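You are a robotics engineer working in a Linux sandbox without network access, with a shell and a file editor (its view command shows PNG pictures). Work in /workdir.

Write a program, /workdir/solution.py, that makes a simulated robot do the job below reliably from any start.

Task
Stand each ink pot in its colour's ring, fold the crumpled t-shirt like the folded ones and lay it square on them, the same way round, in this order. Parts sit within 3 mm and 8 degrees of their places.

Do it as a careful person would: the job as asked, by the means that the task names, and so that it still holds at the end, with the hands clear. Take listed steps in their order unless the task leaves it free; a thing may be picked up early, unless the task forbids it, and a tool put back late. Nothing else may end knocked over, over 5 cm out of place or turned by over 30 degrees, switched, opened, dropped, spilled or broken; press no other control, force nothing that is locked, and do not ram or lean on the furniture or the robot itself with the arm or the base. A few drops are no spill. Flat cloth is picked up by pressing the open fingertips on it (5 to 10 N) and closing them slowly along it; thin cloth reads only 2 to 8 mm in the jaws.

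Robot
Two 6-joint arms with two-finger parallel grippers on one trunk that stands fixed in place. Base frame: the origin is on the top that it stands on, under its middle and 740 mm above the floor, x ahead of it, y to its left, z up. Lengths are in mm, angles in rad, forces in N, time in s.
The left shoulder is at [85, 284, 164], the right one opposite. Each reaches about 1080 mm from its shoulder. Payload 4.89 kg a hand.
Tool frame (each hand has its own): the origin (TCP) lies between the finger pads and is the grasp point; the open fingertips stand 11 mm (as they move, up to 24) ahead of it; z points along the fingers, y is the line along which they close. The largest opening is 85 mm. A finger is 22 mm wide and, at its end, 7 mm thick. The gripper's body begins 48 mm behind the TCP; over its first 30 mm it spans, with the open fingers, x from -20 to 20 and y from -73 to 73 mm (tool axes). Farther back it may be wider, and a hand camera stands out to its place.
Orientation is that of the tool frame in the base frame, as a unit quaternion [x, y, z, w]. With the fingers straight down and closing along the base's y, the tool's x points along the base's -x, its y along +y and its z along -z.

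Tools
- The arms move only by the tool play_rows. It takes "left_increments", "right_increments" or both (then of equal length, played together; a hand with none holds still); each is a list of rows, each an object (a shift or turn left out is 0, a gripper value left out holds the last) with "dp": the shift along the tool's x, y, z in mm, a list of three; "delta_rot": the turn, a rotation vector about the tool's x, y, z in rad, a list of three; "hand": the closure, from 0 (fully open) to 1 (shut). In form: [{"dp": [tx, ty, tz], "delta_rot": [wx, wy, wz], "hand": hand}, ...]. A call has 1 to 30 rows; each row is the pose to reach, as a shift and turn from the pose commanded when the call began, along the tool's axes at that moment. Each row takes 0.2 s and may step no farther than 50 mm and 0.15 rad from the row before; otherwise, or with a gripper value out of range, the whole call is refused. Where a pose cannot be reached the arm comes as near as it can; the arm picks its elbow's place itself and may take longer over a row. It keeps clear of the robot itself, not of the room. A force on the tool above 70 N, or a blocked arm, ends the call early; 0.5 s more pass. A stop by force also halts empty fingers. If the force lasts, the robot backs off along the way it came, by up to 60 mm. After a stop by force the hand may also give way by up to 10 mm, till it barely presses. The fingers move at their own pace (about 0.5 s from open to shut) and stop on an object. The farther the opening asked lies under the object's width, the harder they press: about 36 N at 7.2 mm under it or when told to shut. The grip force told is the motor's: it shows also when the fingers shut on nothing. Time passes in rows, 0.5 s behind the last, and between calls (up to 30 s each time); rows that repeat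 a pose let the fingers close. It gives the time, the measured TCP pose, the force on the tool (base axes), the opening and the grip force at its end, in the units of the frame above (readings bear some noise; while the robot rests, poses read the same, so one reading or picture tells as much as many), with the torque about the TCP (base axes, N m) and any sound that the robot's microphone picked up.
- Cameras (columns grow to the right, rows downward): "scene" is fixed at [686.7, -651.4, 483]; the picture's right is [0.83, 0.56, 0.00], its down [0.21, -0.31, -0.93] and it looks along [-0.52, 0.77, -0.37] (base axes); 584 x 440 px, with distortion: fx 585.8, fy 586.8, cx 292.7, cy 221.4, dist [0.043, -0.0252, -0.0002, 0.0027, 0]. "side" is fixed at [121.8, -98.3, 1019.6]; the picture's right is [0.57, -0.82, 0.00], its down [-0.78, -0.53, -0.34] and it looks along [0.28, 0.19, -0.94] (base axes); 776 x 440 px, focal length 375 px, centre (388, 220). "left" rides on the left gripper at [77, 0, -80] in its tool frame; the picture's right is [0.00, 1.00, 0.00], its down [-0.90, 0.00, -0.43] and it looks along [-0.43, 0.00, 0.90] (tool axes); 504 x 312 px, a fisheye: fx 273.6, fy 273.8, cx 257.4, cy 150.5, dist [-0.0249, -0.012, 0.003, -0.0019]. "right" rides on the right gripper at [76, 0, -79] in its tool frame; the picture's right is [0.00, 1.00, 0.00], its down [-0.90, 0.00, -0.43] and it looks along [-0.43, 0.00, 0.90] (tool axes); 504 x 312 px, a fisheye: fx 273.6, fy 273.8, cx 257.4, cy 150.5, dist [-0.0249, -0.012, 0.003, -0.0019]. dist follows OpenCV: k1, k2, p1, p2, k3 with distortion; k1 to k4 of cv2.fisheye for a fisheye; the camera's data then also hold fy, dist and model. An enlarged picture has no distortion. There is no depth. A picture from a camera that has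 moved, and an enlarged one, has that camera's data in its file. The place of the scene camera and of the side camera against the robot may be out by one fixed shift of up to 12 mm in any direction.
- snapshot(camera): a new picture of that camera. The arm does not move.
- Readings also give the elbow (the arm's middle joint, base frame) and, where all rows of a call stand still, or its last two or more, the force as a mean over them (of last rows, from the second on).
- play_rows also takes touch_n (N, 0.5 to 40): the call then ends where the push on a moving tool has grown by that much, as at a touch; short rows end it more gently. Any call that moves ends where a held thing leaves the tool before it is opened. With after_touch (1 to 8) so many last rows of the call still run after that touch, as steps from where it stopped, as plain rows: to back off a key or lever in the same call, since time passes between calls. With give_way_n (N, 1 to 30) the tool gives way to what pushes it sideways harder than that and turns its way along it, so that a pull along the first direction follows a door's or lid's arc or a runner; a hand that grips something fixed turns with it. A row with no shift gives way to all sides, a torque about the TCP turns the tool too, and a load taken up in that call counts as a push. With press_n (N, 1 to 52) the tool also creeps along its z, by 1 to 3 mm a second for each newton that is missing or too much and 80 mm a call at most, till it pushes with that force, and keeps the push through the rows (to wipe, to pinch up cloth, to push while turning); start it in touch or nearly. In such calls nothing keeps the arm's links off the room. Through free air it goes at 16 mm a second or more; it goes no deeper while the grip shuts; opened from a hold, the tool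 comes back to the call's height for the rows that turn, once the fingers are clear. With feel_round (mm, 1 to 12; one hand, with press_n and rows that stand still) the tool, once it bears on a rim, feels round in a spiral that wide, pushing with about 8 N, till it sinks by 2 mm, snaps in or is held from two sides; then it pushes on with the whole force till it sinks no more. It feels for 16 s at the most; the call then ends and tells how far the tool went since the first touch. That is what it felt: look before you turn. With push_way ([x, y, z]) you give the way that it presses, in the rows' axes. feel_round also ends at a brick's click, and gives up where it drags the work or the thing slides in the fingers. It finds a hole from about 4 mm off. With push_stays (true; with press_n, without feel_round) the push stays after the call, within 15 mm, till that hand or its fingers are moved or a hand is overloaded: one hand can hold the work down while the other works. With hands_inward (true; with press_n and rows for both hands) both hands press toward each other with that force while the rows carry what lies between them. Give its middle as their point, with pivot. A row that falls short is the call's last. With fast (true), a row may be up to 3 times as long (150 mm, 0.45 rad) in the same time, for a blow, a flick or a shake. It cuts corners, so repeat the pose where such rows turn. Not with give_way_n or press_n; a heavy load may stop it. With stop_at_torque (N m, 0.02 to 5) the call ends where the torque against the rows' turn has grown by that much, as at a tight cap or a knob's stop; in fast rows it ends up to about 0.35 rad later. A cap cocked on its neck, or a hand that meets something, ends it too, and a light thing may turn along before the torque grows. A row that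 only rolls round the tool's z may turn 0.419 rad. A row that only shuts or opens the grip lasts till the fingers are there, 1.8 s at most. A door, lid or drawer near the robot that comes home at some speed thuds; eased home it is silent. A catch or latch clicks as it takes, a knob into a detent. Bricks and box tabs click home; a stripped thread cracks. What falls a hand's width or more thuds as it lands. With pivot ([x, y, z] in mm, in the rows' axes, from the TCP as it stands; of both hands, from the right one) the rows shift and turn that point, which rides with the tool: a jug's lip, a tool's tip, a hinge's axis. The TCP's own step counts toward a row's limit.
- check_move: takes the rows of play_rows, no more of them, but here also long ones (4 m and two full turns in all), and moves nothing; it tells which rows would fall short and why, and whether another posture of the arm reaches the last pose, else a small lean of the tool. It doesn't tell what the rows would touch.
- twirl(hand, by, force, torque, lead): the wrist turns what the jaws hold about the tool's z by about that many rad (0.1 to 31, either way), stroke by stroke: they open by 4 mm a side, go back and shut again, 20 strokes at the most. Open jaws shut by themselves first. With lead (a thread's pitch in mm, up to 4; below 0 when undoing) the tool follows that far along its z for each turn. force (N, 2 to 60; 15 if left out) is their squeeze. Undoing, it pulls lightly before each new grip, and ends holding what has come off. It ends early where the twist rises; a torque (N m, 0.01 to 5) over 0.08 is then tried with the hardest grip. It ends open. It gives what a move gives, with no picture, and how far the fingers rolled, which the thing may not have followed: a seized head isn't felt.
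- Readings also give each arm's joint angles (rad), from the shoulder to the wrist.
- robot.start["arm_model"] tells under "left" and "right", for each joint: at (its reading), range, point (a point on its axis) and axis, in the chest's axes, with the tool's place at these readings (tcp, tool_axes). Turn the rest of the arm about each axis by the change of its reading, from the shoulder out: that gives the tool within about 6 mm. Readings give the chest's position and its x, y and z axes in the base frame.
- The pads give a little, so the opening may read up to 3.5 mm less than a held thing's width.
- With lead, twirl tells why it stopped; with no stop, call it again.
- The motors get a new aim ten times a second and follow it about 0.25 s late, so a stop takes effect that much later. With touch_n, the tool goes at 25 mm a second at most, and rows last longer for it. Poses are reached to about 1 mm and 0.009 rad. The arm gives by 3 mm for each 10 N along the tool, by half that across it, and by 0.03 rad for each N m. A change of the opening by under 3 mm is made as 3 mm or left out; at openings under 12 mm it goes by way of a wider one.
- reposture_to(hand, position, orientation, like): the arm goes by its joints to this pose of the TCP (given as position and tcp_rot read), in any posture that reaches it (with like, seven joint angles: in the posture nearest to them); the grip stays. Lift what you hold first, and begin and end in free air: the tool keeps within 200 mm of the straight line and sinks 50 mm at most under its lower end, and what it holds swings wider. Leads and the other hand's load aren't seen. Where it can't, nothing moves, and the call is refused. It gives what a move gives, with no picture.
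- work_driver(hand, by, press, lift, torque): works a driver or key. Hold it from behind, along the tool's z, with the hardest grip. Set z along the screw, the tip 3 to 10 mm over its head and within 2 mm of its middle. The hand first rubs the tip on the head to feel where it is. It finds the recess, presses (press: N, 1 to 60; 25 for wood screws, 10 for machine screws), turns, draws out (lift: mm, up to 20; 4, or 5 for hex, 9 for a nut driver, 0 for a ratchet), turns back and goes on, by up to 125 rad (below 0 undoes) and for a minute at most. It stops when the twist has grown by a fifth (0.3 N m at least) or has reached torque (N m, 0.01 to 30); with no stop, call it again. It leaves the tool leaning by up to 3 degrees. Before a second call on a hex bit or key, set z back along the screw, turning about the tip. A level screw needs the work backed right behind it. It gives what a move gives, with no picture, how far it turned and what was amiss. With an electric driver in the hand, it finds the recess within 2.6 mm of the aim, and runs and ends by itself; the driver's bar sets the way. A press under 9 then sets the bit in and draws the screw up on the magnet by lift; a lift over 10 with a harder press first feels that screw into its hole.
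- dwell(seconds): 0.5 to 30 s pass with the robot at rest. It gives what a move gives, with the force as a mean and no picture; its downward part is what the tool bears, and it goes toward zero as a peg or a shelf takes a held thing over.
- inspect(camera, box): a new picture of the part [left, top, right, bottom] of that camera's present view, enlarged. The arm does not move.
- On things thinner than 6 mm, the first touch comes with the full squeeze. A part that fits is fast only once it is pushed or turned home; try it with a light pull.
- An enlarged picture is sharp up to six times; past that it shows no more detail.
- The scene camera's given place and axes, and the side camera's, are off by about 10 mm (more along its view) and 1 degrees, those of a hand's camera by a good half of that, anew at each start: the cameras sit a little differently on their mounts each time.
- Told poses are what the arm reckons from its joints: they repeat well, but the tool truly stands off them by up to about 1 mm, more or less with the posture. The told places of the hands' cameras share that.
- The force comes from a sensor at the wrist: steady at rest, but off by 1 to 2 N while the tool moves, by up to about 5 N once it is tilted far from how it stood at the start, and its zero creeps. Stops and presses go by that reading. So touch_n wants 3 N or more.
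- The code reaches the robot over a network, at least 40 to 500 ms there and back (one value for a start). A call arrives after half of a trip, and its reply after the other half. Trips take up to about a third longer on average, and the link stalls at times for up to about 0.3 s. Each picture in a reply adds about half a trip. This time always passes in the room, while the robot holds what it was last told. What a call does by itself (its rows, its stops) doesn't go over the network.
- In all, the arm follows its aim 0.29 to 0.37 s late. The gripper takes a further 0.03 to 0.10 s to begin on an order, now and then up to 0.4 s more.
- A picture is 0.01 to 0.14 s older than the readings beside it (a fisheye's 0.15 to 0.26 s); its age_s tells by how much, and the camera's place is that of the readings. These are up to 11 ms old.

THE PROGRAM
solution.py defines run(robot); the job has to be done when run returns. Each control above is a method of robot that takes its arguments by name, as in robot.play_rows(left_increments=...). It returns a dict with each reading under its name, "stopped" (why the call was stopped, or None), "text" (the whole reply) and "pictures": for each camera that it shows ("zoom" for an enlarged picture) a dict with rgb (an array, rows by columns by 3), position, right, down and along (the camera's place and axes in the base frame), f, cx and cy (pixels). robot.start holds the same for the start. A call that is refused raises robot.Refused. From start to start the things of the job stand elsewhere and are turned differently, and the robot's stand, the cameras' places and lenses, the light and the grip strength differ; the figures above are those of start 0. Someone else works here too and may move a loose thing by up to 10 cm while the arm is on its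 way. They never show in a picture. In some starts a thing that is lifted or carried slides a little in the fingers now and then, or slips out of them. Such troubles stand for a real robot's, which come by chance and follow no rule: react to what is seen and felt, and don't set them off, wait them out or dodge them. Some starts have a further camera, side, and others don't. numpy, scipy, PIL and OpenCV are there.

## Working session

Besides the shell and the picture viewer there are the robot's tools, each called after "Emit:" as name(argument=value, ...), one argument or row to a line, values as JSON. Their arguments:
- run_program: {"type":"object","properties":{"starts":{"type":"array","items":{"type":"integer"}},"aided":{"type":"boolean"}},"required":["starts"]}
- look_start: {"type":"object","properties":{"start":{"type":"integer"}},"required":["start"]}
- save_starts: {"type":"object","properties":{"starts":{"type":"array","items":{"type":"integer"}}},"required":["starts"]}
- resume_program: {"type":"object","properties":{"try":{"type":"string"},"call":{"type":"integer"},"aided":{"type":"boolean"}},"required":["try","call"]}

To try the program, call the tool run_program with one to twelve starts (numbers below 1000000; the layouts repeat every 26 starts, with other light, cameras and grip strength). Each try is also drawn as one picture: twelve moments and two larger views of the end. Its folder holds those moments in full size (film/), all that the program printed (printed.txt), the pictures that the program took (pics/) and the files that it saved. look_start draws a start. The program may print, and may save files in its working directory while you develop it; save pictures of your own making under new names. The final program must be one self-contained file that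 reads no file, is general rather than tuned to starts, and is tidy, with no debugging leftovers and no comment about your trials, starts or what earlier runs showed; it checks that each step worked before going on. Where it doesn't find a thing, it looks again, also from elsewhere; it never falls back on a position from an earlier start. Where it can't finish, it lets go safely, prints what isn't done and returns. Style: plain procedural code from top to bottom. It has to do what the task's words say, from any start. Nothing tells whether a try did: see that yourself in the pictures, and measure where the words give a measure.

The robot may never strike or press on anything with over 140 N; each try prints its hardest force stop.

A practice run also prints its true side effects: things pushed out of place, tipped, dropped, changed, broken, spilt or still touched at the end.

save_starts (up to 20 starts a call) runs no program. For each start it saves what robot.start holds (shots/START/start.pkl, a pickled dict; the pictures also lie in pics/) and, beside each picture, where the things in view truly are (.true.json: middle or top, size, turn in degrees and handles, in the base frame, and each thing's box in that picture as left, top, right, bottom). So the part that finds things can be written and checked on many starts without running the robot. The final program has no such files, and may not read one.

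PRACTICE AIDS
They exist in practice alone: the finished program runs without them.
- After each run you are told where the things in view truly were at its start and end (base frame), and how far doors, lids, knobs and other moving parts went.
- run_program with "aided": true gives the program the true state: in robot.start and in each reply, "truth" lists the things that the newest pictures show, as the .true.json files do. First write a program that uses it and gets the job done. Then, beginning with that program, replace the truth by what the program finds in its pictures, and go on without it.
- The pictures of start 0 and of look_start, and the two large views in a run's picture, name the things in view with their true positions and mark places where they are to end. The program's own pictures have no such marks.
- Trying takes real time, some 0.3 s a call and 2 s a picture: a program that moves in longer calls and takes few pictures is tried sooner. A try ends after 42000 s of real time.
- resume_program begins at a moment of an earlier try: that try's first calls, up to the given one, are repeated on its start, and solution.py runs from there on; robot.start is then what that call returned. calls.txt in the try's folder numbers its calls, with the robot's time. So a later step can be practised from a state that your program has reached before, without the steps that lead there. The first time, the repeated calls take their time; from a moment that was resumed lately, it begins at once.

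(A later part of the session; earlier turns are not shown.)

```bash
cd /workdir; cat src/60_cloth.py src/70_tracks.py src/80_shirt.py src/90_run.py
```

```text
# ---------------------------------------------------------------- seeing cloth

PIXEL = 1.5                          # mm, in the views from above that outlines are taken from


def cloth_patch(pictures, middle, z, keep_off=()):
    """The patch of cloth about `middle`, put together from these pictures: its points, its outline (anticlockwise),
    how vivid it is at each point, and the share of the outline that was in plain view. None if there is no cloth."""
    offsets = np.arange(-340, 340, PIXEL)
    grid = place(frame(middle, 0), offsets[:, None], offsets[None])[..., :2]
    free = np.all([on_table(grid) > -5] + [outside(grid, F, half) > 6 for F, half in keep_off], axis=0)
    cloth, known, vivid = np.zeros(free.shape, bool), np.zeros(free.shape, bool), np.zeros(free.shape)
    for picture in pictures:
        rgb, seen = plan_view(picture, frame(middle, 0), offsets, offsets, z)
        new = ndimage.binary_erosion(seen, iterations=3) & ~known
        cloth[new] = cloth_mask(rgb, seen & free, PIXEL)[new]
        vivid[new] = np.linalg.norm(tints(rgb)[0] - [0.04, -0.07], axis=2)[new]
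        known |= new
    labels, count = ndimage.label(ndimage.binary_fill_holes(cloth))
    if not count:
        return None
    mask = labels == 1 + np.argmax(ndimage.sum(np.exp(-(offsets[:, None] ** 2 + offsets ** 2) / 150 ** 2), labels, range(1, count + 1)))
    j, i = max(cv2.findContours(mask.astype(np.uint8), cv2.RETR_EXTERNAL, cv2.CHAIN_APPROX_NONE)[0], key=len)[:, 0].T
    outline = grid[i, j]
    turning = cv2.contourArea(outline.astype(np.float32), True)
    return {'points': grid[mask], 'outline': outline[::1 if turning > 0 else -1], 'vivid': vivid[mask],
            'plain': ndimage.binary_erosion(known, iterations=3)[i, j].mean(), 'area': mask.sum() * PIXEL ** 2}


def find_sleeves(outline):
    """The sleeves are the lobes at both ends of the longest stretch of outline without a notch, which is the shoulder line.
    Returns a pinch (x, y, closing) on the left and on the right one, as seen from the shoulders; or None."""
    hull = np.sort(cv2.convexHull(outline.astype(np.float32), returnPoints=False)[:, 0])
    notches = []
    for a, b in zip(hull, np.r_[hull[1:], hull[0] + len(outline)]):
        stretch = outline[np.arange(a, b + 1) % len(outline)]
        depths = local(frame(stretch[0], heading(stretch[-1] - stretch[0])), stretch)[:, 1]
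        if depths.max() > 20:
            notches.append((a, b))
    if len(notches) < 2:
        return None
    before, after = max(zip(notches, notches[1:] + notches[:1]), key=lambda pair: (pair[1][0] - pair[0][1]) % len(outline))
    shoulders = np.roll(outline, -before[1], 0)[:(after[0] - before[1]) % len(outline) + 1]
    pinches = []
    for line, inward in ((shoulders, 90), (shoulders[::-1], -90)):
        # The pinch goes across the sleeve's upper edge, a little short of the corner of the cuff.
        near = line[:np.argmax(np.linalg.norm(line - line[0], axis=1) > 90) + 1]
        corner = np.argmax(near @ direction(heading(near[-1] - near[len(near) // 2]) - 1.45 * inward))
        upper = line[corner:][np.linalg.norm(line[corner:] - line[corner], axis=1) < 42]
        across = heading(upper[-1] - upper[0]) + inward
        pinches.append(np.r_[upper.mean(0) + 15 * direction(across), across])
    return pinches


def find_pile(patch):
    """The pile's frame, with u toward the collar, and its half sides."""
    middle, sides, angle = cv2.minAreaRect(patch['outline'].astype(np.float32))
    F, half = frame(middle, angle + 90 * (sides[1] > sides[0])), np.array([max(sides), min(sides)]) / 2
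    q = local(F, patch['points'])
    # The neck is scooped out of the collar end, and the print lies toward the other.
    scoops = [(side * q[abs(abs(q[:, 1]) - 55) < 15, 0]).max() - (side * q[abs(q[:, 1]) < 15, 0]).max() for side in (1, -1)]
    printed = (patch['vivid'] > 0.35) & (abs(q) < half - 20).all(1)
    votes = (scoops[0] - scoops[1]) / 8 - (q[printed, 0].mean() / 25 if printed.sum() > 100 else 0)
    log('pile', F, 2 * half, 'scoops', scoops, 'votes x10', 10 * votes)  # DEV
    return frame(F, F[2] + 180 * (votes < 0)), half


def look_at_cloth(middle, axis, radius, z=4., keep_off=None):
    """Look down on the cloth within `radius` of a place, from further sides while part of its outline is hidden. Returns its patch."""
    height, lead = max(2.15 * radius, 380), 8
    views = [(*viewpoint(hand, middle, axis + turn, height, lead), hand) for hand in HANDS for turn in (0, 90, 180, 270)]
    views = [(cost + 12 * (hand != 'left') + abs(wrap(heading(-view[1][:, 0]) - outward(hand, middle))) / 15, view, hand) for cost, view, hand in views]
    pictures, patch = [], None
    for cost, view, hand in sorted(views, key=lambda option: option[0])[:3]:
        if cost > 130 or patch is not None and patch['plain'] > 0.97:
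            break
        travel_alone(hand, view, opening=OPENING)
        lens = STATE['robot'].start['pictures'][hand]
        column, row, half = lens['cx'], lens['cy'] - lens['f'] * np.radians(lead), 1.1 * lens['f'] * np.arctan(radius / height)
        box = np.clip([column - half, row - half, column + half, row + half], 0, lens['rgb'].shape[1::-1] * 2)
        pictures.append(take(hand, None if pictures else [int(edge) for edge in box]))
        patch = cloth_patch(pictures, middle, z, [block[:2] for block in STATE['blocks']] if keep_off is None else keep_off)
        log('look', hand, cost, patch and (patch['area'] / 100, 100 * patch['plain'])); true_shirt(); dev_outline(pictures[0], patch, z)  # DEV
    if patch is None:
        raise GiveUp('the cloth is not to be seen')
    return patch


def extent(q, axis, at_, band=3.):
    """The least and greatest coordinate along `axis` of the points whose other coordinate is near `at_`."""
    off = abs(q[:, 1 - axis] - at_)
    near = q[off <= max(band, off.min()), axis]
    return np.array([near.min(), near.max()])


def edge_at(q, axis, end, stations):
    """Where the low (0) or high (1) edge along `axis` lies, over these stations of the other coordinate."""
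    return float(np.median([extent(q, axis, station)[end] for station in stations]))


def hem_corners(patch, F):
    """The left and the right corner of the hem, which lies toward low u."""
    q = local(F, patch['outline'])
    corners = [q[np.argmax(side * q[:, 1] - 1.2 * q[:, 0])] for side in (1, -1)]
    q = local(F, patch['points'])
    # A corner may be rounded or tucked in: go by the edges that meet in it.
    return [place(F, edge_at(q, 0, 0, v - side * np.arange(8, 26, 4)), edge_at(q, 1, (side + 1) // 2, u + np.arange(8, 26, 4)))[:2]
            for side, (u, v) in zip((1, -1), corners)]


def collar_tips(q):
    """The two points, left and right of the neck, at which the shirt reaches farthest along u."""
    halves = [q[side * q[:, 1] >= min(10, (side * q[:, 1]).max())] for side in (1, -1)]
    return np.array([half[half[:, 0] > half[:, 0].max() - 5].mean(0) + [2, 0] for half in halves])


def shirt_frame(patch, F, edges=(0, 1)):
    """The frame of a shirt that lies at full length, roughly as F: u toward the collar, the origin between its tips.
    edges: which of the right (0) and left (1) edge to go by. Also returns the u of the hem."""
    for _ in range(2):
        q = local(F, patch['points'])
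        hem, tips = edge_at(q, 0, 0, np.arange(-60, 61, 20)), collar_tips(q)
        collar = tips.mean(0)
        stations = hem + np.arange(40, 221, 20)
        middles = [extent(q, 1, u)[list(edges)].mean() for u in stations]
        trust = (len(edges) == 2) * (0.1 + 2 * (80 < tips[0, 1] - tips[1, 1] < 150))
        slope, offset = np.polyfit(np.r_[stations, collar[0]], middles + [collar[1]], 1, w=[1] * len(stations) + [trust])
        F = frame(place(F, collar[0], offset + slope * collar[0] if trust else collar[1]), F[2] + np.degrees(np.arctan(slope)))
    log('frame', F, 'hem', hem - collar[0], 'tips', tips, 'edges', [extent(q, 1, u) for u in collar[0] - np.array([40, 100, 200, 300, 390])])  # DEV
    return F, hem - collar[0]


def side_holds(patch, F, side, line):
    """Where to take one side of the spread shirt: at the hem and at the sleeve, each as u and the edge's distance from the middle."""
    q = local(F, patch['points']) * [1, side]
    flap = q[q[:, 1] > min(line + 10, q[:, 1].max() - 10)]
    sleeve = flap[flap[:, 0] >= min(-200, flap[:, 0].max())]
    stations = flap[:, 0].min() + 20, sleeve[np.argmax(sleeve @ [0.3, 1]), 0] - 18
    return [(u, extent(q, 1, u, 7)[1]) for u in stations]


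def has_moved(hand, patch, spot):
    """Whether the cloth about this spot now lies otherwise than its patch says, as the hand's camera sees it from close by."""
    offsets = np.arange(-90, 90, PIXEL)
    rgb, seen = plan_view(take(hand), frame(spot, 0), offsets, offsets, 5.)
    cells = np.round((patch['points'] - spot[:2] + 90) / PIXEL).astype(int)
    was = np.zeros(seen.shape, bool)
    was[tuple(cells[((cells >= 0) & (cells < len(offsets))).all(1)].T)] = True
    near = ndimage.binary_erosion(seen, iterations=4) & (np.hypot(offsets[:, None], offsets) < 60)
    differs = opened(near & (cloth_mask(rgb, seen, PIXEL) != closed(was, 1)), 9 / PIXEL)
    log('   moved?', differs.sum() * PIXEL ** 2, 'of', near.sum() * PIXEL ** 2)  # DEV
    return differs.sum() > 0.2 * near.sum()


# ---------------------------------------------------------------- the fingertips' tracks, and where there is room for them

LENGTH, BODY, HEM, SLEEVE = 430., 157., 137., 203.    # the shirt's length and half width, and half the spans at which it is held
HOLD = 60.                           # a folded shirt is held this far to each side of its middle
# Waypoints (u, z). The shirt is swung so that its hem lands first; it is laid more slowly once it hangs from the hem.
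SWING = [(110, 376), (0, 366), (-115, 346), (-115, 276), (-65, 191), (-5, 116), (55, 56), (100, 21), (120, 12)]
SWUNG_HEM = -140.
LAY = [(70, 455), (255, 440), (265, 425), (185, 385), (-5, 195), (-195, 14)]


def abreast(F, waypoints, half, closing):
    """Waypoints (u, z) for two hands side by side, their fingers closing at this angle to u."""
    return [[np.r_[place(F, u, side * half, z), F[2] + closing] for side in (1, -1)] for u, z in waypoints]


def weave(pairs, spacing=90.):
    """Two tracks through pairs of waypoints, with further ones where the pair goes far or turns much."""
    pairs = np.array(pairs, float)
    middles, halves = pairs[:, :, :3].mean(1), (pairs[:, 0, :3] - pairs[:, 1, :3]) / 2
    turns = np.unwrap(np.degrees(np.arctan2(halves[:, 1], halves[:, 0])), period=360)
    twists = np.unwrap(pairs[:, :, 3] - turns[:, None], period=180, axis=0)
    states = np.c_[middles, np.hypot(halves[:, 0], halves[:, 1]), halves[:, 2], turns, twists]
    filled = [states[0]]
    for a, b in zip(states, states[1:]):
        count = int(np.ceil(max(np.linalg.norm(b[:3] - a[:3]) / spacing, abs(b[5] - a[5]) / 20, 0.1)))
        filled += [a + (b - a) * (n + 1) / count for n in range(count)]
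    return [[np.r_[s[:3] + side * at(s[3] * direction(s[5]), s[4]), s[5] + s[6 + k]] for s in filled] for k, side in enumerate((1, -1))]


def frame_between(left, right):
    return frame((np.asarray(left)[:2] + right[:2]) / 2, heading(np.asarray(left)[:2] - right[:2]) - 90)


def sleeve_tracks(pinches, F):
    """Lift by the sleeves, spread them, and swing the shirt down onto F."""
    start = frame_between(*pinches)
    pairs = [[np.r_[x, y, z, closing] for x, y, closing in pinches] for z in (0.5, 45)]
    return weave(pairs + abreast(start, [(20, 150)], 160, 90) + abreast(start, [(0, 360)], SLEEVE - 25, 90) + abreast(F, SWING, SLEEVE, 90), 120)


def hem_tracks(corners, F):
    """Lift by the corners of the hem till the shirt hangs free, and lay it flat on F."""
    start = frame_between(*corners)
    half = distance(*corners) / 2 - 15
    return weave(abreast(start, [(14, 0.5)], half, 0) + abreast(start, [(20, 60)], (half + HEM) / 2, 0)
                 + abreast(start, [(20, 200), (40, 330), (80, 450)], HEM, 0) + abreast(F, LAY, HEM, 0))


def side_tracks(F, side, holds, line):
    """Fold one side over at `line` from the middle. holds: (u, distance of the edge from the middle) for each hand."""
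    crease = line + 14                                          # the closing fingers draw the shirt this much toward them
    tracks = []
    for u, edge in holds:
        reach = edge - 14 - crease
        arch = [(1, 0.5), (0.6, 0.5 * reach + 8), (0, 0.8 * reach + 10), (-0.6, 0.5 * reach + 14), (-0.95, 14)]
        tracks.append([np.r_[place(F, u, side * (crease + share * reach), z), F[2] + 90] for share, z in arch])
    return tracks


def half_tracks(F, hem, crease):
    """Fold the hem up onto the shoulders."""
    reach = crease - hem - 29
    arch = [(1, 3), (0.7, 0.45 * reach + 10), (0, 0.85 * reach + 10), (-0.7, 0.45 * reach + 25), (-0.95, 24)]
    return weave(abreast(F, [(crease - share * reach, z) for share, z in arch], HOLD, 0))


def packet_tracks(F, pile, half, top):
    """Lift the folded shirt by its fold, at the origin of F, and lay it on the pile so that its underside comes on top."""
    hang = 2 * half[0] - 20
    lift = [(20, 6), (20, 60), (40, 170), (70, top + hang + 35)]
    lay = [(half[0] + 15, top + hang + 35), (half[0] + 12, top + hang + 2), (half[0] - 25, top + hang - 25), (20 - half[0], top + 20)]
    return weave(abreast(F, lift, HOLD, 0) + abreast(frame(pile, pile[2] + 180), [(-u, z) for u, z in lay], HOLD, 0))


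def free_frames(lies, sweeps):
    """Frames all over the top at which the points `lies` (u, half width) are on it, and nothing stands in the rectangles `sweeps`
    (u from, u to, half width)."""
    obstacles = [at(centre, radius) for centre, radius in ((FOOT['left'], 80), (FOOT['right'], 80), ((0, 0), 60), ((-80, 0), 45))]
    for F, half, _ in STATE['blocks']:
        obstacles += list(place(F, *np.meshgrid(*[np.linspace(-h, h, 6) for h in half]), 10.).reshape(-1, 3))
    obstacles = np.array(obstacles)
    grid = place(BASE, *np.meshgrid(np.arange(100, 800, 15), np.arange(-400, 601, 15))).reshape(-1, 3)[:, :2]
    frames = []
    for angle in range(-180, 180, 10):
        corners = np.array([place(frame((0, 0), angle), u, side * half)[:2] for u, half in lies for side in (1, -1)])
        free = grid[on_table(grid[:, None] + corners).min(1) > 10]
        for low, high, half in sweeps:
            swept = frame((low + high) / 2 * direction(angle), angle)
            free = free[(outside(obstacles[:, :2] - free[:, None], swept, [(high - low) / 2, half]) > obstacles[:, 2]).all(1)]
        frames += [frame(xy, angle) for xy in free]
    return frames


def strain(tracks):
    """A rough measure of how ill two tracks suit the arms."""
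    tracks = np.array(tracks)[:, ::2, :2]
    costs = []
    for hands in (HANDS, HANDS[::-1]):
        spans = np.linalg.norm(tracks - [[FOOT[hand][:2]] for hand in hands], axis=2)
        apart = (tracks[0] - tracks[1]) @ unit(FOOT[hands[0]][:2] - FOOT[hands[1]][:2])
        costs.append(np.mean(np.maximum(spans - 700, 0) ** 2 + 3 * np.maximum(370 - spans, 0) ** 2) + np.mean(np.maximum(60 - apart, 0) ** 2))
    return min(costs) + 3 * np.mean(np.maximum(260 - np.linalg.norm(tracks, axis=2), 0) ** 2)


def best_frame(frames, steps, tries):
    """The frame at which the arms can best follow all the tracks that steps(frame) gives."""
    best, tried = (1e9, None), []
    for F in sorted(frames, key=lambda F: sum(strain(tracks) for tracks in steps(F))):
        if len(tried) < tries and all(distance(F, other) + 2.5 * abs(wrap(F[2] - other[2])) > 55 for other in tried):
            tried.append(F)
            costs = []
            for tracks in steps(F):
                costs.append(2 * len(tracks[0]) + plan_grips(tracks, 8, best[0] - sum(costs))[0] if sum(costs) < best[0] else 0)
            log('   frame', F, costs)  # DEV
            if sum(costs) < best[0]:
                best = sum(costs), F
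    log('BEST', best, 'of', len(frames))  # DEV
    if best[1] is None:
        raise GiveUp('there is no place where both arms can work the t-shirt and bring it to the pile')
    return best[1]


def choose_places(pinches, pile, half, top):
    """Where to swing the shirt down, and where to lay it flat for folding."""
    def hem_of(F, u):
        return [place(F, u, side * (HEM + 15))[:2] for side in (1, -1)]

    def folding(F):
        holds = [(20 - LENGTH / 2, BODY - 5), (LENGTH / 2 - 105, BODY + 35)]
        return ([packet_tracks(frame(place(F, 0, 0), F[2]), pile, half, top), hem_tracks(hem_of(F, SWUNG_HEM), F), half_tracks(F, -LENGTH / 2, 0)]
                + [side_tracks(F, side, holds, half[1]) for side in (1, -1)])

    end = LENGTH / 2
    frames = free_frames([(-end, BODY + 10), (end - 90, SLEEVE), (end, 70)], [(-end - 25, end + 70, BODY + 25), (30, end + 40, SLEEVE + 20)])
    flat = best_frame(frames, folding, 16)
    frames = free_frames([(SWUNG_HEM - 20, BODY + 10), (140, SLEEVE)], [(SWUNG_HEM - 50, 160, BODY + 25), (30, 160, SLEEVE + 20)])
    frames = [F for F in frames if abs(wrap(F[2] - flat[2])) < 100]
    return best_frame(frames, lambda F: [sleeve_tracks(pinches, F), hem_tracks(hem_of(F, SWUNG_HEM), flat)], 16), flat


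# ---------------------------------------------------------------- handling the shirt

PILE_TOP = 42.


def holds_cloth(hand):
    return width(hand) > 0.8


def pinch(tracks, patch, opening, press=None):
    """Pinch the cloth where the two tracks begin. Thin edges are taken by height; a stack is pressed with `press` N, so that all
    of its plies come. Returns hand -> poses along the tracks, or None if the cloth is not held."""
    cost, plan = plan_grips(tracks)
    log('plan', cost, plan and {h: [np.r_[p, 57 * R[:2, 2]].round().astype(int).tolist() for p, R in (v[0], v[-1])] for h, v in plan.items()})  # DEV
    plan and why_room(rows_through(plan, {hand: poses[0] for hand, poses in plan.items()}))  # DEV
    if plan is None or room_along(rows_through(plan, {hand: poses[0] for hand, poses in plan.items()})) < TIGHT:
        raise GiveUp('the arms have no room to work the t-shirt where it lies')
    grips = {hand: poses[0] for hand, poses in plan.items()}
    if travel({hand: raised(grip, 50) for hand, grip in grips.items()}, 100, dict.fromkeys(HANDS, opening)):
        return None
    if has_moved('left', patch, grips['left'][0]) and STATE.get('strict'):
        return None
    for deeper in (0., 1.5):
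        if press:
            move({hand: [raised(grip, 12)] for hand, grip in grips.items()}, 25)
            play({hand: [pose(hand)] * 5 for hand in grips}, {hand: [None] * 4 + [0] for hand in grips}, press_n=press + deeper)
        else:
            play({hand: [raised(grip, z - deeper) for z in (25, 10, 5, 0, 1.5)] for hand, grip in grips.items()}, {hand: [None] * 4 + [0] for hand in grips})
        grips = {hand: grip for hand, grip in grips.items() if not holds_cloth(hand)}
        if not grips:
            return plan
        move({hand: [raised(grip, 30)] for hand, grip in grips.items()}, openings=dict.fromkeys(grips, opening + 8))
    let_go(opening)
    return None


def follow(plan, part, step=45., **options):
    """Carry the cloth along part of a plan. Returns whether both hands got there and still hold it."""
    why = move({hand: poses[part] for hand, poses in plan.items()}, step, **options)
    return not why and all(holds_cloth(hand) for hand in HANDS)


def let_go(opening=38.):
    jaws(HANDS, opening)
    move({hand: [raised(pose(hand), 35)] for hand in HANDS})


def set_down():
    """After a mishap: lower whatever is still held onto the table, and let go of it."""
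    for hand in filter(holds_cloth, HANDS):
        move({hand: [(at(pose(hand)[0], min(pose(hand)[0][2], 110)), pose(hand)[1])]}, 40)
    let_go()


def swing_down(patch, pinches, F):
    """Take the heap by its sleeves, and swing it down face down with the hem in the open."""
    plan = pinch(sleeve_tracks(pinches, F), patch, 48)
    if plan is None:
        return False
    swing = len(SWING) - 1
    done = follow(plan, slice(1, -swing))
    dev_scene('hang')  # DEV
    done = done and follow(plan, slice(-swing, None), 149, fast=True)
    let_go(45) if done else set_down()
    return done


def lay_flat(patch, F, flat):
    plan = pinch(hem_tracks(hem_corners(patch, F), flat), patch, 34)
    if plan is None:
        return False
    done = follow(plan, slice(1, None))
    let_go(40) if done else set_down()
    return done


def fold(tracks, patch, opening, step, press=None):
    plan = pinch(tracks, patch, opening, press)
    if plan is None:
        return False
    done = follow(plan, slice(1, None), step)
    let_go(opening) if done else set_down()
    return done


def look_at_pile(near):
    tag('pile')  # DEV
    patch = look_at_cloth(near, outward('left', near), 165, PILE_TOP - 4, keep_off=[])
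    return find_pile(patch)


def look_at_shirt(F, u, radius):
    return look_at_cloth(place(F, u, 0), F[2], radius)


def fold_shirt(heap, pile):
    pile, half = look_at_pile(pile)
    STATE['blocks'] = [(STATE['rack'], RACK_HALF, POT_TOP + SEAT), (pile, half, PILE_TOP)]
    tag('heap')  # DEV
    patch = look_at_cloth(heap, outward('left', heap), 190, 8.)
    pinches = find_sleeves(patch['outline'])
    if pinches is None:
        raise GiveUp('the sleeves of the t-shirt were not found')
    swung, flat = choose_places(pinches, pile, half, PILE_TOP)
    dev_keep(swung=swung, flat=flat, pile=pile, half=half)  # DEV
    if not swing_down(patch, pinches, swung):
        raise GiveUp('swing')
    tag('swung')  # DEV
    patch = look_at_shirt(swung, 0, 250)
    if not lay_flat(patch, swung, flat):
        raise GiveUp('lay')
    tag('flat')  # DEV
    patch = look_at_shirt(flat, 0, 255)
    F, hem = shirt_frame(patch, flat)
    for side, edges in ((1, (1,)), (-1, (0, 1))):
        holds = side_holds(patch, F, side, half[1])
        log('holds', holds)  # DEV
        if not fold(side_tracks(F, side, holds, half[1]), patch, 34, 30):
            raise GiveUp('side')
        tag('side')  # DEV
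        patch = look_at_shirt(F, -LENGTH / 2, 255)
        F, hem = shirt_frame(patch, F, edges)
    dev_keep(F=F, hem=hem, patch=patch)  # DEV
    if not fold(half_tracks(F, hem, -2 * half[0]), patch, 38, 40, 7):
        raise GiveUp('half')
    tag('packet')  # DEV
    patch = look_at_cloth(place(F, -half[0], 0), F[2], 170, 12.)
    q = local(F, patch['points'])
    log('packet', q.min(0), q.max(0))  # DEV
    creases = [place(F, edge_at(q, 0, 0, side * np.arange(40, 75, 5)), side * HOLD + extent(q, 1, q[:, 0].min() + 40, 20).mean()) for side in (1, -1)]
    dev_keep(F=F, patch=patch, creases=creases)  # DEV
    if not fold(packet_tracks(frame_between(*creases), pile, half, PILE_TOP), patch, 48, 40, 7):
        raise GiveUp('packet')
    tag('end')  # DEV
    patch = look_at_cloth(pile, pile[2], 175, PILE_TOP + 8, keep_off=[])
    q = local(pile, patch['points'])
    log('end', q.min(0), q.max(0), half)  # DEV


# ---------------------------------------------------------------- the job

def run(robot):
    STATE.update(robot=robot, reading=robot.start, walls=[(np.array([-1., 0.]), 165.)], blocks=[], edges=[],
                 mount={hand: np.zeros(6) for hand in HANDS})
    note_truth(robot.start)  # DEV
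    try:
        pictures, rack, heap, pile = survey()
        patch = cloth_patch(pictures, heap, 10.)
        missing = stand_pots(pictures, rack, patch['outline'][::8] if patch else np.zeros((0, 2)))
        log('POTS MISSING', missing)  # DEV
        fold_shirt(heap, pile)
    except GiveUp as reason:
        log('GAVE UP', str(reason))  # DEV
        print('Not done:', reason)
```

```bash
cd /workdir; cat dev/devlib.py; cat dev/build.sh
```

```text
import os, time, pickle, json, threading
START = int(os.getcwd().split('start')[-1].split('_')[0]) if 'start' in os.getcwd() else 0
T0 = time.time()
def fmt(x):
    if isinstance(x, dict): return {k: fmt(v) for k, v in x.items()}
    if isinstance(x, (list, tuple)): return [fmt(v) for v in x]
    return np.round(np.asarray(x, float), 1).tolist() if isinstance(x, (np.ndarray, np.floating, float)) else x
def log(*a):
    with open('log.txt', 'a') as f: print(*[fmt(x) for x in a], file=f)
def _bark():
    log('WATCHDOG'); os._exit(3)
_dog = threading.Timer(float(os.environ.get('DOG', 5400)), _bark); _dog.daemon = True; _dog.start()
def log_call(paths, first, options):
    r = STATE['reading']; STATE['ncall'] = STATE.get('ncall', 0) + 1
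    err = {h: np.linalg.norm(pose(h)[0]-paths[h][:first+30][-1][0]) for h in paths}
    log(f"  #{STATE['ncall']} t={r['time_s']} real={time.time()-T0:.0f} rows={len(next(iter(paths.values())))}", options or '',
        *[f"{h[0]}:{np.round(pose(h)[0]).astype(int).tolist()} e={err[h]:.0f} F={np.round(r[h+'_force'],1).tolist()} w={width(h)}" for h in paths], (r['stopped'] or '')[:80], r.get('sound') or '')
    if max(err.values()) > 10 and not options.get('press_n') and not options.get('touch_n'):
        log('  TEXT', r['text'][:200].replace('\n', ' | '), '...', r['text'][-400:].replace('\n', ' | '))
        pickle.dump((paths, {k: v for k, v in r.items() if k != 'pictures'}), open(f"short{STATE['ncall']}.pkl", 'wb'))
def note_truth(r):
    for t in r.get('truth') or []: STATE.setdefault('truth', {})[t['name']] = t
def note_picture(p, reply):
    STATE['ncall'] = STATE.get('ncall', 0) + 1; note_truth(reply)
    os.makedirs('my', exist_ok=True); STATE['nkeep'] = STATE.get('nkeep', 0) + 1
    n = f"my/{STATE['nkeep']:03d}_{STATE.get('tag', 'pic')}"
    cv2.imwrite(n + '.png', p['rgb'][:, :, ::-1])
    pickle.dump((p, {k: v for k, v in STATE['reading'].items() if k not in ('pictures', 'arm_model')}, dict(STATE.get('truth', {}))), open(n + '.pkl', 'wb'))
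    log('  pic', n, 'call', STATE['ncall'])
def tag(t): STATE['tag'] = t
def true_shirt(tag=''):
    t = STATE.get('truth', {}).get('crumpled cream t-shirt')
    if t: log(tag, 'TRUTH', {k: np.round(v).astype(int).tolist() if isinstance(v, list) else v for k, v in t.items() if k not in ('name', 'box', 'corners')})
def true_at(name):
    t = STATE.get('truth', {}).get(name)
    return None if t is None else np.array(t['centre'])
def dev_scene(t='mid', cam='scene'):
    r = STATE['robot'].snapshot(camera=cam); note_truth(r); STATE['ncall'] += 1
    os.makedirs('my', exist_ok=True); STATE['nkeep'] = STATE.get('nkeep', 0) + 1
    cv2.imwrite(f"my/{STATE['nkeep']:03d}_{t}.png", r['pictures'][cam]['rgb'][:, :, ::-1])
RACK_AT = {0:(377,-175,0),1:(285,-36,45),2:(532,211,45),3:(327,-325,0),5:(327,-225,0),9:(214,-107,45),11:(532,211,45),12:(567,246,45),14:(567,246,45),15:(532,211,45),16:(567,246,45),21:(532,211,45),22:(277,-175,0),23:(377,-275,0),24:(327,-225,0),25:(327,-225,0)}
def table_frame(s=None):
    x, y, a = RACK_AT.get((START if s is None else s) % 26, RACK_AT[0])
    return frame(place(frame((x, y), -a), -377, 175), -a)
def true_room(s=None):
    T = table_frame(s); U, V = direction(T[2]), direction(T[2] + 90)
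    STATE['walls'] = [(np.array([-1., 0]), 165.), (-U, -U @ place(T, -165, 0)[:2]), (V, V @ place(T, 0, 825)[:2])]
    return T
def variant():
    for f in ([] if 'V' in os.environ else sorted(os.listdir('/workdir/queue'))):
        try: os.rename('/workdir/queue/' + f, 'variant_' + f)
        except OSError: continue
        log('VARIANT', f, time.strftime('%H:%M:%S')); return f
    return os.environ.get('V', 'A')
def dev_pot(p):
    P = [np.array(t['centre']) for n, t in STATE.get('truth', {}).items() if n.endswith(' ink pot')]
    return None if p is None or not P else min((q[:2] - p for q in P), key=np.linalg.norm)
def dev_outline(p, patch, z):
    if patch is None: return
    im = p['rgb'][:, :, ::-1].copy(); im[p['clear'] == 0] //= 2
    for x, y in project(p, np.c_[patch['outline'], np.full(len(patch['outline']), z)])[::2]: cv2.circle(im, (int(round(x)), int(round(y))), 0, (255, 0, 255))
    cv2.imwrite(f"my/{STATE['nkeep']:03d}_{STATE.get('tag')}_o.jpg", im)
def dev_keep(**kw):
    K = STATE.setdefault('kept', {}); K.update(kw)
    pickle.dump((dict(K), {k: v for k, v in STATE.items() if k in ('walls', 'blocks', 'edges', 'mount', 'rack', 'ncall', 'nkeep')}), open(f"keep{STATE['ncall']}.pkl", 'wb')); log('KEPT at call', STATE['ncall'])
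def why_room(paths):
    B = {}
    for h in HANDS:
        p, R = zip(*paths.get(h, [pose(h)])); balls, room = arm_balls(h, p, R); B[h] = balls; m = balls[:, 2:]
        parts = dict(joint=room, table=(m[:, :-1, 2] - m[:, :-1, 3]).min(1) + 5, self=gap_between(balls[:, 15:], balls[:, [0, 1, 2, 6, 7, 8, 9]]), trunk=gap_between(m, TRUNK_BALLS))
        parts.update({f'wall{k}': (l - m[..., :2] @ n - m[..., 3]).min(1) for k, (n, l) in enumerate(STATE['walls'])})
        parts.update({f'block{k}': (np.hypot(outside(m, F, half), np.maximum(m[..., 2] - top, 0)) - m[..., 3]).min(1) + 5 for k, (F, half, top) in enumerate(STATE['blocks'])})
        log('      why', h, len(p), {k: (int(v.min()), int(v.argmin()), p[v.argmin()].round().tolist()) for k, v in parts.items() if v.min() < 15})
    g = gap_between(B['left'], B['right']); log('      why arms', g.min(), int(g.argmin()))
#!/bin/bash
# build.sh extra files...
cd /workdir; cat src/[0-9]*.py dev/devlib.py "$@" > solution.py; python3 -m py_compile solution.py && echo built; date
```

```bash
cd /workdir; sed -n 88,115p src/40_room.py; sed -n 1,12p src/50_pots.py; cat dev/fake.py; cat dev/env.py dev/fl.sh
```

```text
    rack = find_rack(ndimage.binary_fill_holes(closed(things, 3)), bare)
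    if rack is not None:
        things &= outside(MAP, rack, RACK_HALF) > 15
    return rack, find_garments(things, seen)


def survey():
    """Look the top over, from further places while something is missing. Returns the pictures, the rack, the heap and the pile."""
    tag('survey')  # DEV
    views = {hand: viewpoint(hand, target, 0, 590)[1] for hand, target in (('left', (370, 400)), ('right', (340, -180)))}
    travel(views)
    pictures = [take(hand) for hand in HANDS]
    further = [(800, 550), (650, 50), (250, 650), (350, -550)]
    for attempt in range(6):
        rack, garments = read_overview(pictures)
        log('edges', [(heading(n), d) for n, d in STATE['edges']], 'walls', [(heading(n), d) for n, d in STATE['walls']])  # DEV
        if rack is not None and len(garments) == 2 and all(whole for _, whole in garments):
            return pictures, rack, garments[1][0], garments[0][0]
        cut = [middle for middle, whole in garments if not whole and attempt < 2]
        target = cut[0] if cut else further.pop(0) if further else None
        if target is None:
            break
        hand = min(HANDS, key=lambda hand: distance(target, FOOT[hand]))
        cost, view = viewpoint(hand, target, outward(hand, target), 560, 8)
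        if cost < 100:
            travel_alone(hand, view)
            pictures.append(take(hand))
    raise GiveUp('the rack, the t-shirt or the pile was not found')


# ---------------------------------------------------------------- the rack and the ink pots

RINGS, PITCH, RING, RACK_TOP = 5, 54., 24., 19.
POT_TOP, CAP, POT_RADIUS, SEAT = 49., 15.3, 16., 5.       # SEAT: how much higher a pot stands in its ring
POT_OPENING, GRIP_HEIGHT, CARRY_HEIGHT, LOOK_HEIGHT = 48., 42., 112., 125.


def ring_places(rack):
    return place(rack, PITCH * (np.arange(RINGS) - (RINGS - 1) / 2), 0)[:, :2]

"""Kinematic stand-in for the robot with drawn pictures: checks row limits and reports low clearances."""
import pickle, json, sys, os, numpy as np, cv2, time
from scipy.spatial.transform import Rotation
COL = dict(black=(45, 45, 45), teal=(25, 150, 160), green=(70, 160, 50), orange=(235, 130, 50), red=(200, 30, 25))
class Refused(Exception): pass
class Fake:
    Refused = Refused
    def __init__(s, n, M):
        s.M = M; s.start = pickle.load(open(f'/workdir/shots/{n%26}/start.pkl', 'rb')); T = {}; globals().update({k: M[k] for k in 'place frame local direction heading project rays at'.split()})
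        for c in s.start['pictures']:
            for t in json.load(open(f'/workdir/shots/{n%26}/pics/000_{c}.true.json'))['things']: T[t['name']] = t
        s.start['truth'] = list(T.values()); s.r = {k: v for k, v in s.start.items() if k != 'pictures'}; s.T = M['table_frame'](n); s.r['stopped'] = None; s.r['text'] = ''
        s.pots = {c: at(T[c + ' ink pot']['centre'] if c + ' ink pot' in T else place(s.T, 250 + 50 * k, -60), 0) for k, c in enumerate(COL)}; s.held = {}; s.stage = 0; s.cloth = set()
        t = T.get('crumpled cream t-shirt'); oc = t and np.array(t['own_corners'])
        s.shirt = place(frame(t['centre'], heading(oc[3] - oc[2])) if t else frame(place(s.T, 307, 216), s.T[2] - 65), *np.load('/workdir/dev/heap.npy').T, 8)
    def pose(s, h): return np.array(s.r[h + '_position']), Rotation.from_quat(s.r[h + '_tcp_rot']).as_matrix()
    def shape(s, F, half_l, half_r, z=4): s.shirt = place(F, *np.array(half_l + [(u, -v) for u, v in half_r[::-1]], float).T, z)
    def release(s):
        tips = [s.pose(h)[0] + 24 * s.pose(h)[1][:, 2] for h in ('left', 'right')]; s.stage += 1; K = s.M['STATE']['kept']
        full = [(-430, 0), (-430, 150), (-170, 157), (-130, 198), (-70, 190), (-12, 90), (0, 57), (-12, 0)]; strip = [(-430, 0), (-430, 91), (-12, 91), (0, 57), (-12, 0)]; pk = [(-219, 0), (-219, 91)] + strip[2:]
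        F = frame(place(K['flat'], 215, 0), K['flat'][2])
        if s.stage == 1: s.shape(K['swung'], *[[(-140, 0), (-140, 150), (60, 160), (100, 215), (135, 210), (135, 0)]] * 2)
        if s.stage in (2, 3, 4, 5): s.shape(F, *[(full, full), (strip, full), (strip, strip), (pk, pk)][s.stage - 2])
        if s.stage == 6: s.shape(frame(place(K['pile'], 110, 0), K['pile'][2]), pk, pk, 52)
    def play_rows(s, left_increments=None, right_increments=None, **o):
        M = s.M; r = s.r = dict(s.r); lim = 3 if o.get('fast') else 1; P = {}; r['stopped'] = None; had = len(s.cloth)
        for h, rows in (('left', left_increments), ('right', right_increments)):
            if not rows: continue
            p0, R0 = s.pose(h); P[h] = [(p0, R0)]
            assert len(rows) <= 30
            for w in rows:
                p, R = p0 + R0 @ w['dp'], R0 @ Rotation.from_rotvec(w['delta_rot']).as_matrix()
                assert np.linalg.norm(p - P[h][-1][0]) <= 50*lim and M['angle_between'](R, P[h][-1][1]) <= .15*lim, 'step'
                if h in s.held and p[2] < 47 and o.get('touch_n'): p[2] = 47; r['stopped'] = 'touch'
                P[h].append((p, R))
                if h in s.held: s.pots[s.held[h]] = p - [0, 0, 42]
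                if 'hand' in w:
                    r[h+'_width'] = 85*(1-w['hand']); near = [c for c, q in s.pots.items() if np.linalg.norm(q + [0, 0, 42] - p) < 8]
                    if w['hand'] < 1: s.held.pop(h, 0); s.cloth.discard(h)
                    elif near: s.held[h] = near[0]; r[h+'_width'] = 31.6
                    else: s.cloth.add(h); r[h+'_width'] = 2.8
            r[h+'_position'] = p.tolist(); r[h+'_tcp_rot'] = Rotation.from_matrix(R).as_quat().tolist()
        if had and not s.cloth: s.release()
        n = max(map(len, P.values())); keep = M['STATE']['walls']; M['true_room'](); room = M['room_along']({h: P[h][1:] for h in P}); M['STATE']['walls'] = keep
        if room < 8: print('   LOW', M['START'], 'call', M['STATE'].get('ncall', 0)+1, round(room), M['STATE'].get('tag'))
        r['time_s'] = round(r['time_s'] + .2*(n-1) + .7, 1)
        return r
    def draw(s, pic, w, h):
        k = 2; big = dict(pic, f=pic['f'] * k, fy=pic.get('fy', pic['f']) * k, cx=pic['cx'] * k + .5, cy=pic['cy'] * k + .5); e = pic['position']
        d = rays(big, np.dstack(np.meshgrid(np.arange(w * k), np.arange(h * k)))); q = local(s.T, e + d * (-e[2] / np.minimum(d[..., 2:], -1e-3)))
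        im = np.zeros((h * k, w * k, 3), np.uint8); im[:] = (105, 130, 115); im[q[..., 0] > 570] = (170, 125, 85); im[(q[..., 0] < -235) | (q[..., 1] > 825)] = (175, 175, 180)
        def fill(P, c, hull=False):
            if ((P - e) @ pic['along']).min() < 5: return
            P = np.vstack([np.linspace(a, b, 6) for a, b in zip(P, np.roll(P, -1, 0))]); px = np.round(project(big, P) * 16).astype(np.int32)
            cv2.fillPoly(im, [cv2.convexHull(px) if hull else px], c, shift=4)
        circle = lambda p, r, z: place(frame(p, 0), *(r * direction(np.arange(0, 360, 10))).T, z)
        fill(place(s.T, [237, 517, 517, 237], [-207, -207, -143, -143], 19), (235, 210, 165))
        for n, c in enumerate(COL.values()): fill(circle(place(s.T, 269 + 54 * n, -175), 23.7, 19), c); fill(circle(place(s.T, 269 + 54 * n, -175), 17.5, 19), (150, 110, 70))
        fill(place(frame(place(s.T, 362, 615), s.T[2] + 181), [-110, -110, 98, 110, 98, 110, 98], [-91, 91, 91, 57, 0, -57, -91], 40), (215, 208, 195)); fill(circle(place(s.T, 402, 615), 10, 42), (200, 60, 60))
        fill(s.shirt, (218, 211, 198))
        for c, p in sorted(s.pots.items(), key=lambda t: -np.linalg.norm(t[1] - e)):
            fill(np.vstack([circle(p, 16, 19 if 4 < p[2] < 19 else p[2]), circle(p, 15.3, p[2] + 49)]), tuple(int(.8 * v) for v in COL[c]), True); fill(circle(p, 15.3, p[2] + 49), COL[c])
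        return dict(pic, rgb=cv2.resize(im, (w, h), interpolation=cv2.INTER_AREA))
    def camera(s, h):
        p, R = s.pose(h); a = np.radians(25.5)
        return dict(s.start['pictures'][h], position=p + R @ [77, 0, -80], right=R[:, 1], down=R @ [-np.cos(a), 0, -np.sin(a)], along=R @ [-np.sin(a), 0, np.cos(a)])
    def snapshot(s, camera): return {'pictures': {camera: s.draw(s.camera(camera), 504, 312) if camera in ('left', 'right') else s.start['pictures']['scene']}}
    def inspect(s, camera, box):
        c = s.camera(camera); assert 0 <= box[0] < box[2] <= 504 and 0 <= box[1] < box[3] <= 312
        a = rays(c, np.array([box[0] + box[2], box[1] + box[3]]) / 2); dn = np.cross(a, c['right']); dn /= np.linalg.norm(dn)
        return {'pictures': {'zoom': s.draw(dict(position=c['position'], along=a, down=dn, right=np.cross(dn, a), cx=252, cy=252, f=252 / np.tan((box[2] - box[0]) / 2 / c['f'])), 504, 504)}}
if __name__ == '__main__':
    for n in map(int, sys.argv[1:]):
        d = f'/tmp/fake_start{n}'; os.system(f'rm -rf {d}; mkdir -p {d}'); os.chdir(d); t0 = time.time()
        M = {}; exec(compile(open('/workdir/solution.py').read(), 'solution.py', 'exec'), M); f = Fake(n, M)
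        M['run'](f); print(n, 'time', f.r['time_s'], 'stage', f.stage, 'cpu', round(time.time() - t0), flush=True)
"exec this: loads src + devlib into the caller's globals, logs to stdout"
import os,sys,glob,pickle
os.makedirs('/tmp/e_start0',exist_ok=True); os.chdir('/tmp/e_start0')
for f in sorted(glob.glob('/workdir/src/[0-9]*.py'))+['/workdir/dev/devlib.py']: exec(compile(open(f).read(),f,'exec'))
sys.path.insert(0,'/workdir/dev'); from mont import mont
def log(*a):
    if not os.environ.get('QUIET'): print(*[fmt(x) for x in a])
def fresh(s):
    global START; START=s
    STATE.clear(); st=pickle.load(open(f'/workdir/shots/{s%26}/start.pkl','rb'))
    STATE.update(reading=st, walls=[], blocks=[], mount={h: np.zeros(6) for h in HANDS}); return true_room(s)
def pics(pattern):
    return [pickle.load(open(f,'rb'))+(f,) for f in sorted(glob.glob('/workdir/runs/'+pattern))]
def show(ims,cols,labs=None,name='a'): mont([np.clip(i,0,255).astype(np.uint8) for i in ims],cols,f'/workdir/view/{name}.png',labs or ['']*len(ims))
np.set_printoptions(precision=1,suppress=True,linewidth=170)
#!/bin/bash
# fl.sh logfile: the gist
grep -v "^  #\|round\|travel room\|   frame\|pic my\|in ring\|^pot \|^ring\|TRUTH\|KEPT\|^rack\|^patches" $1 | cut -c1-${W:-200}
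```

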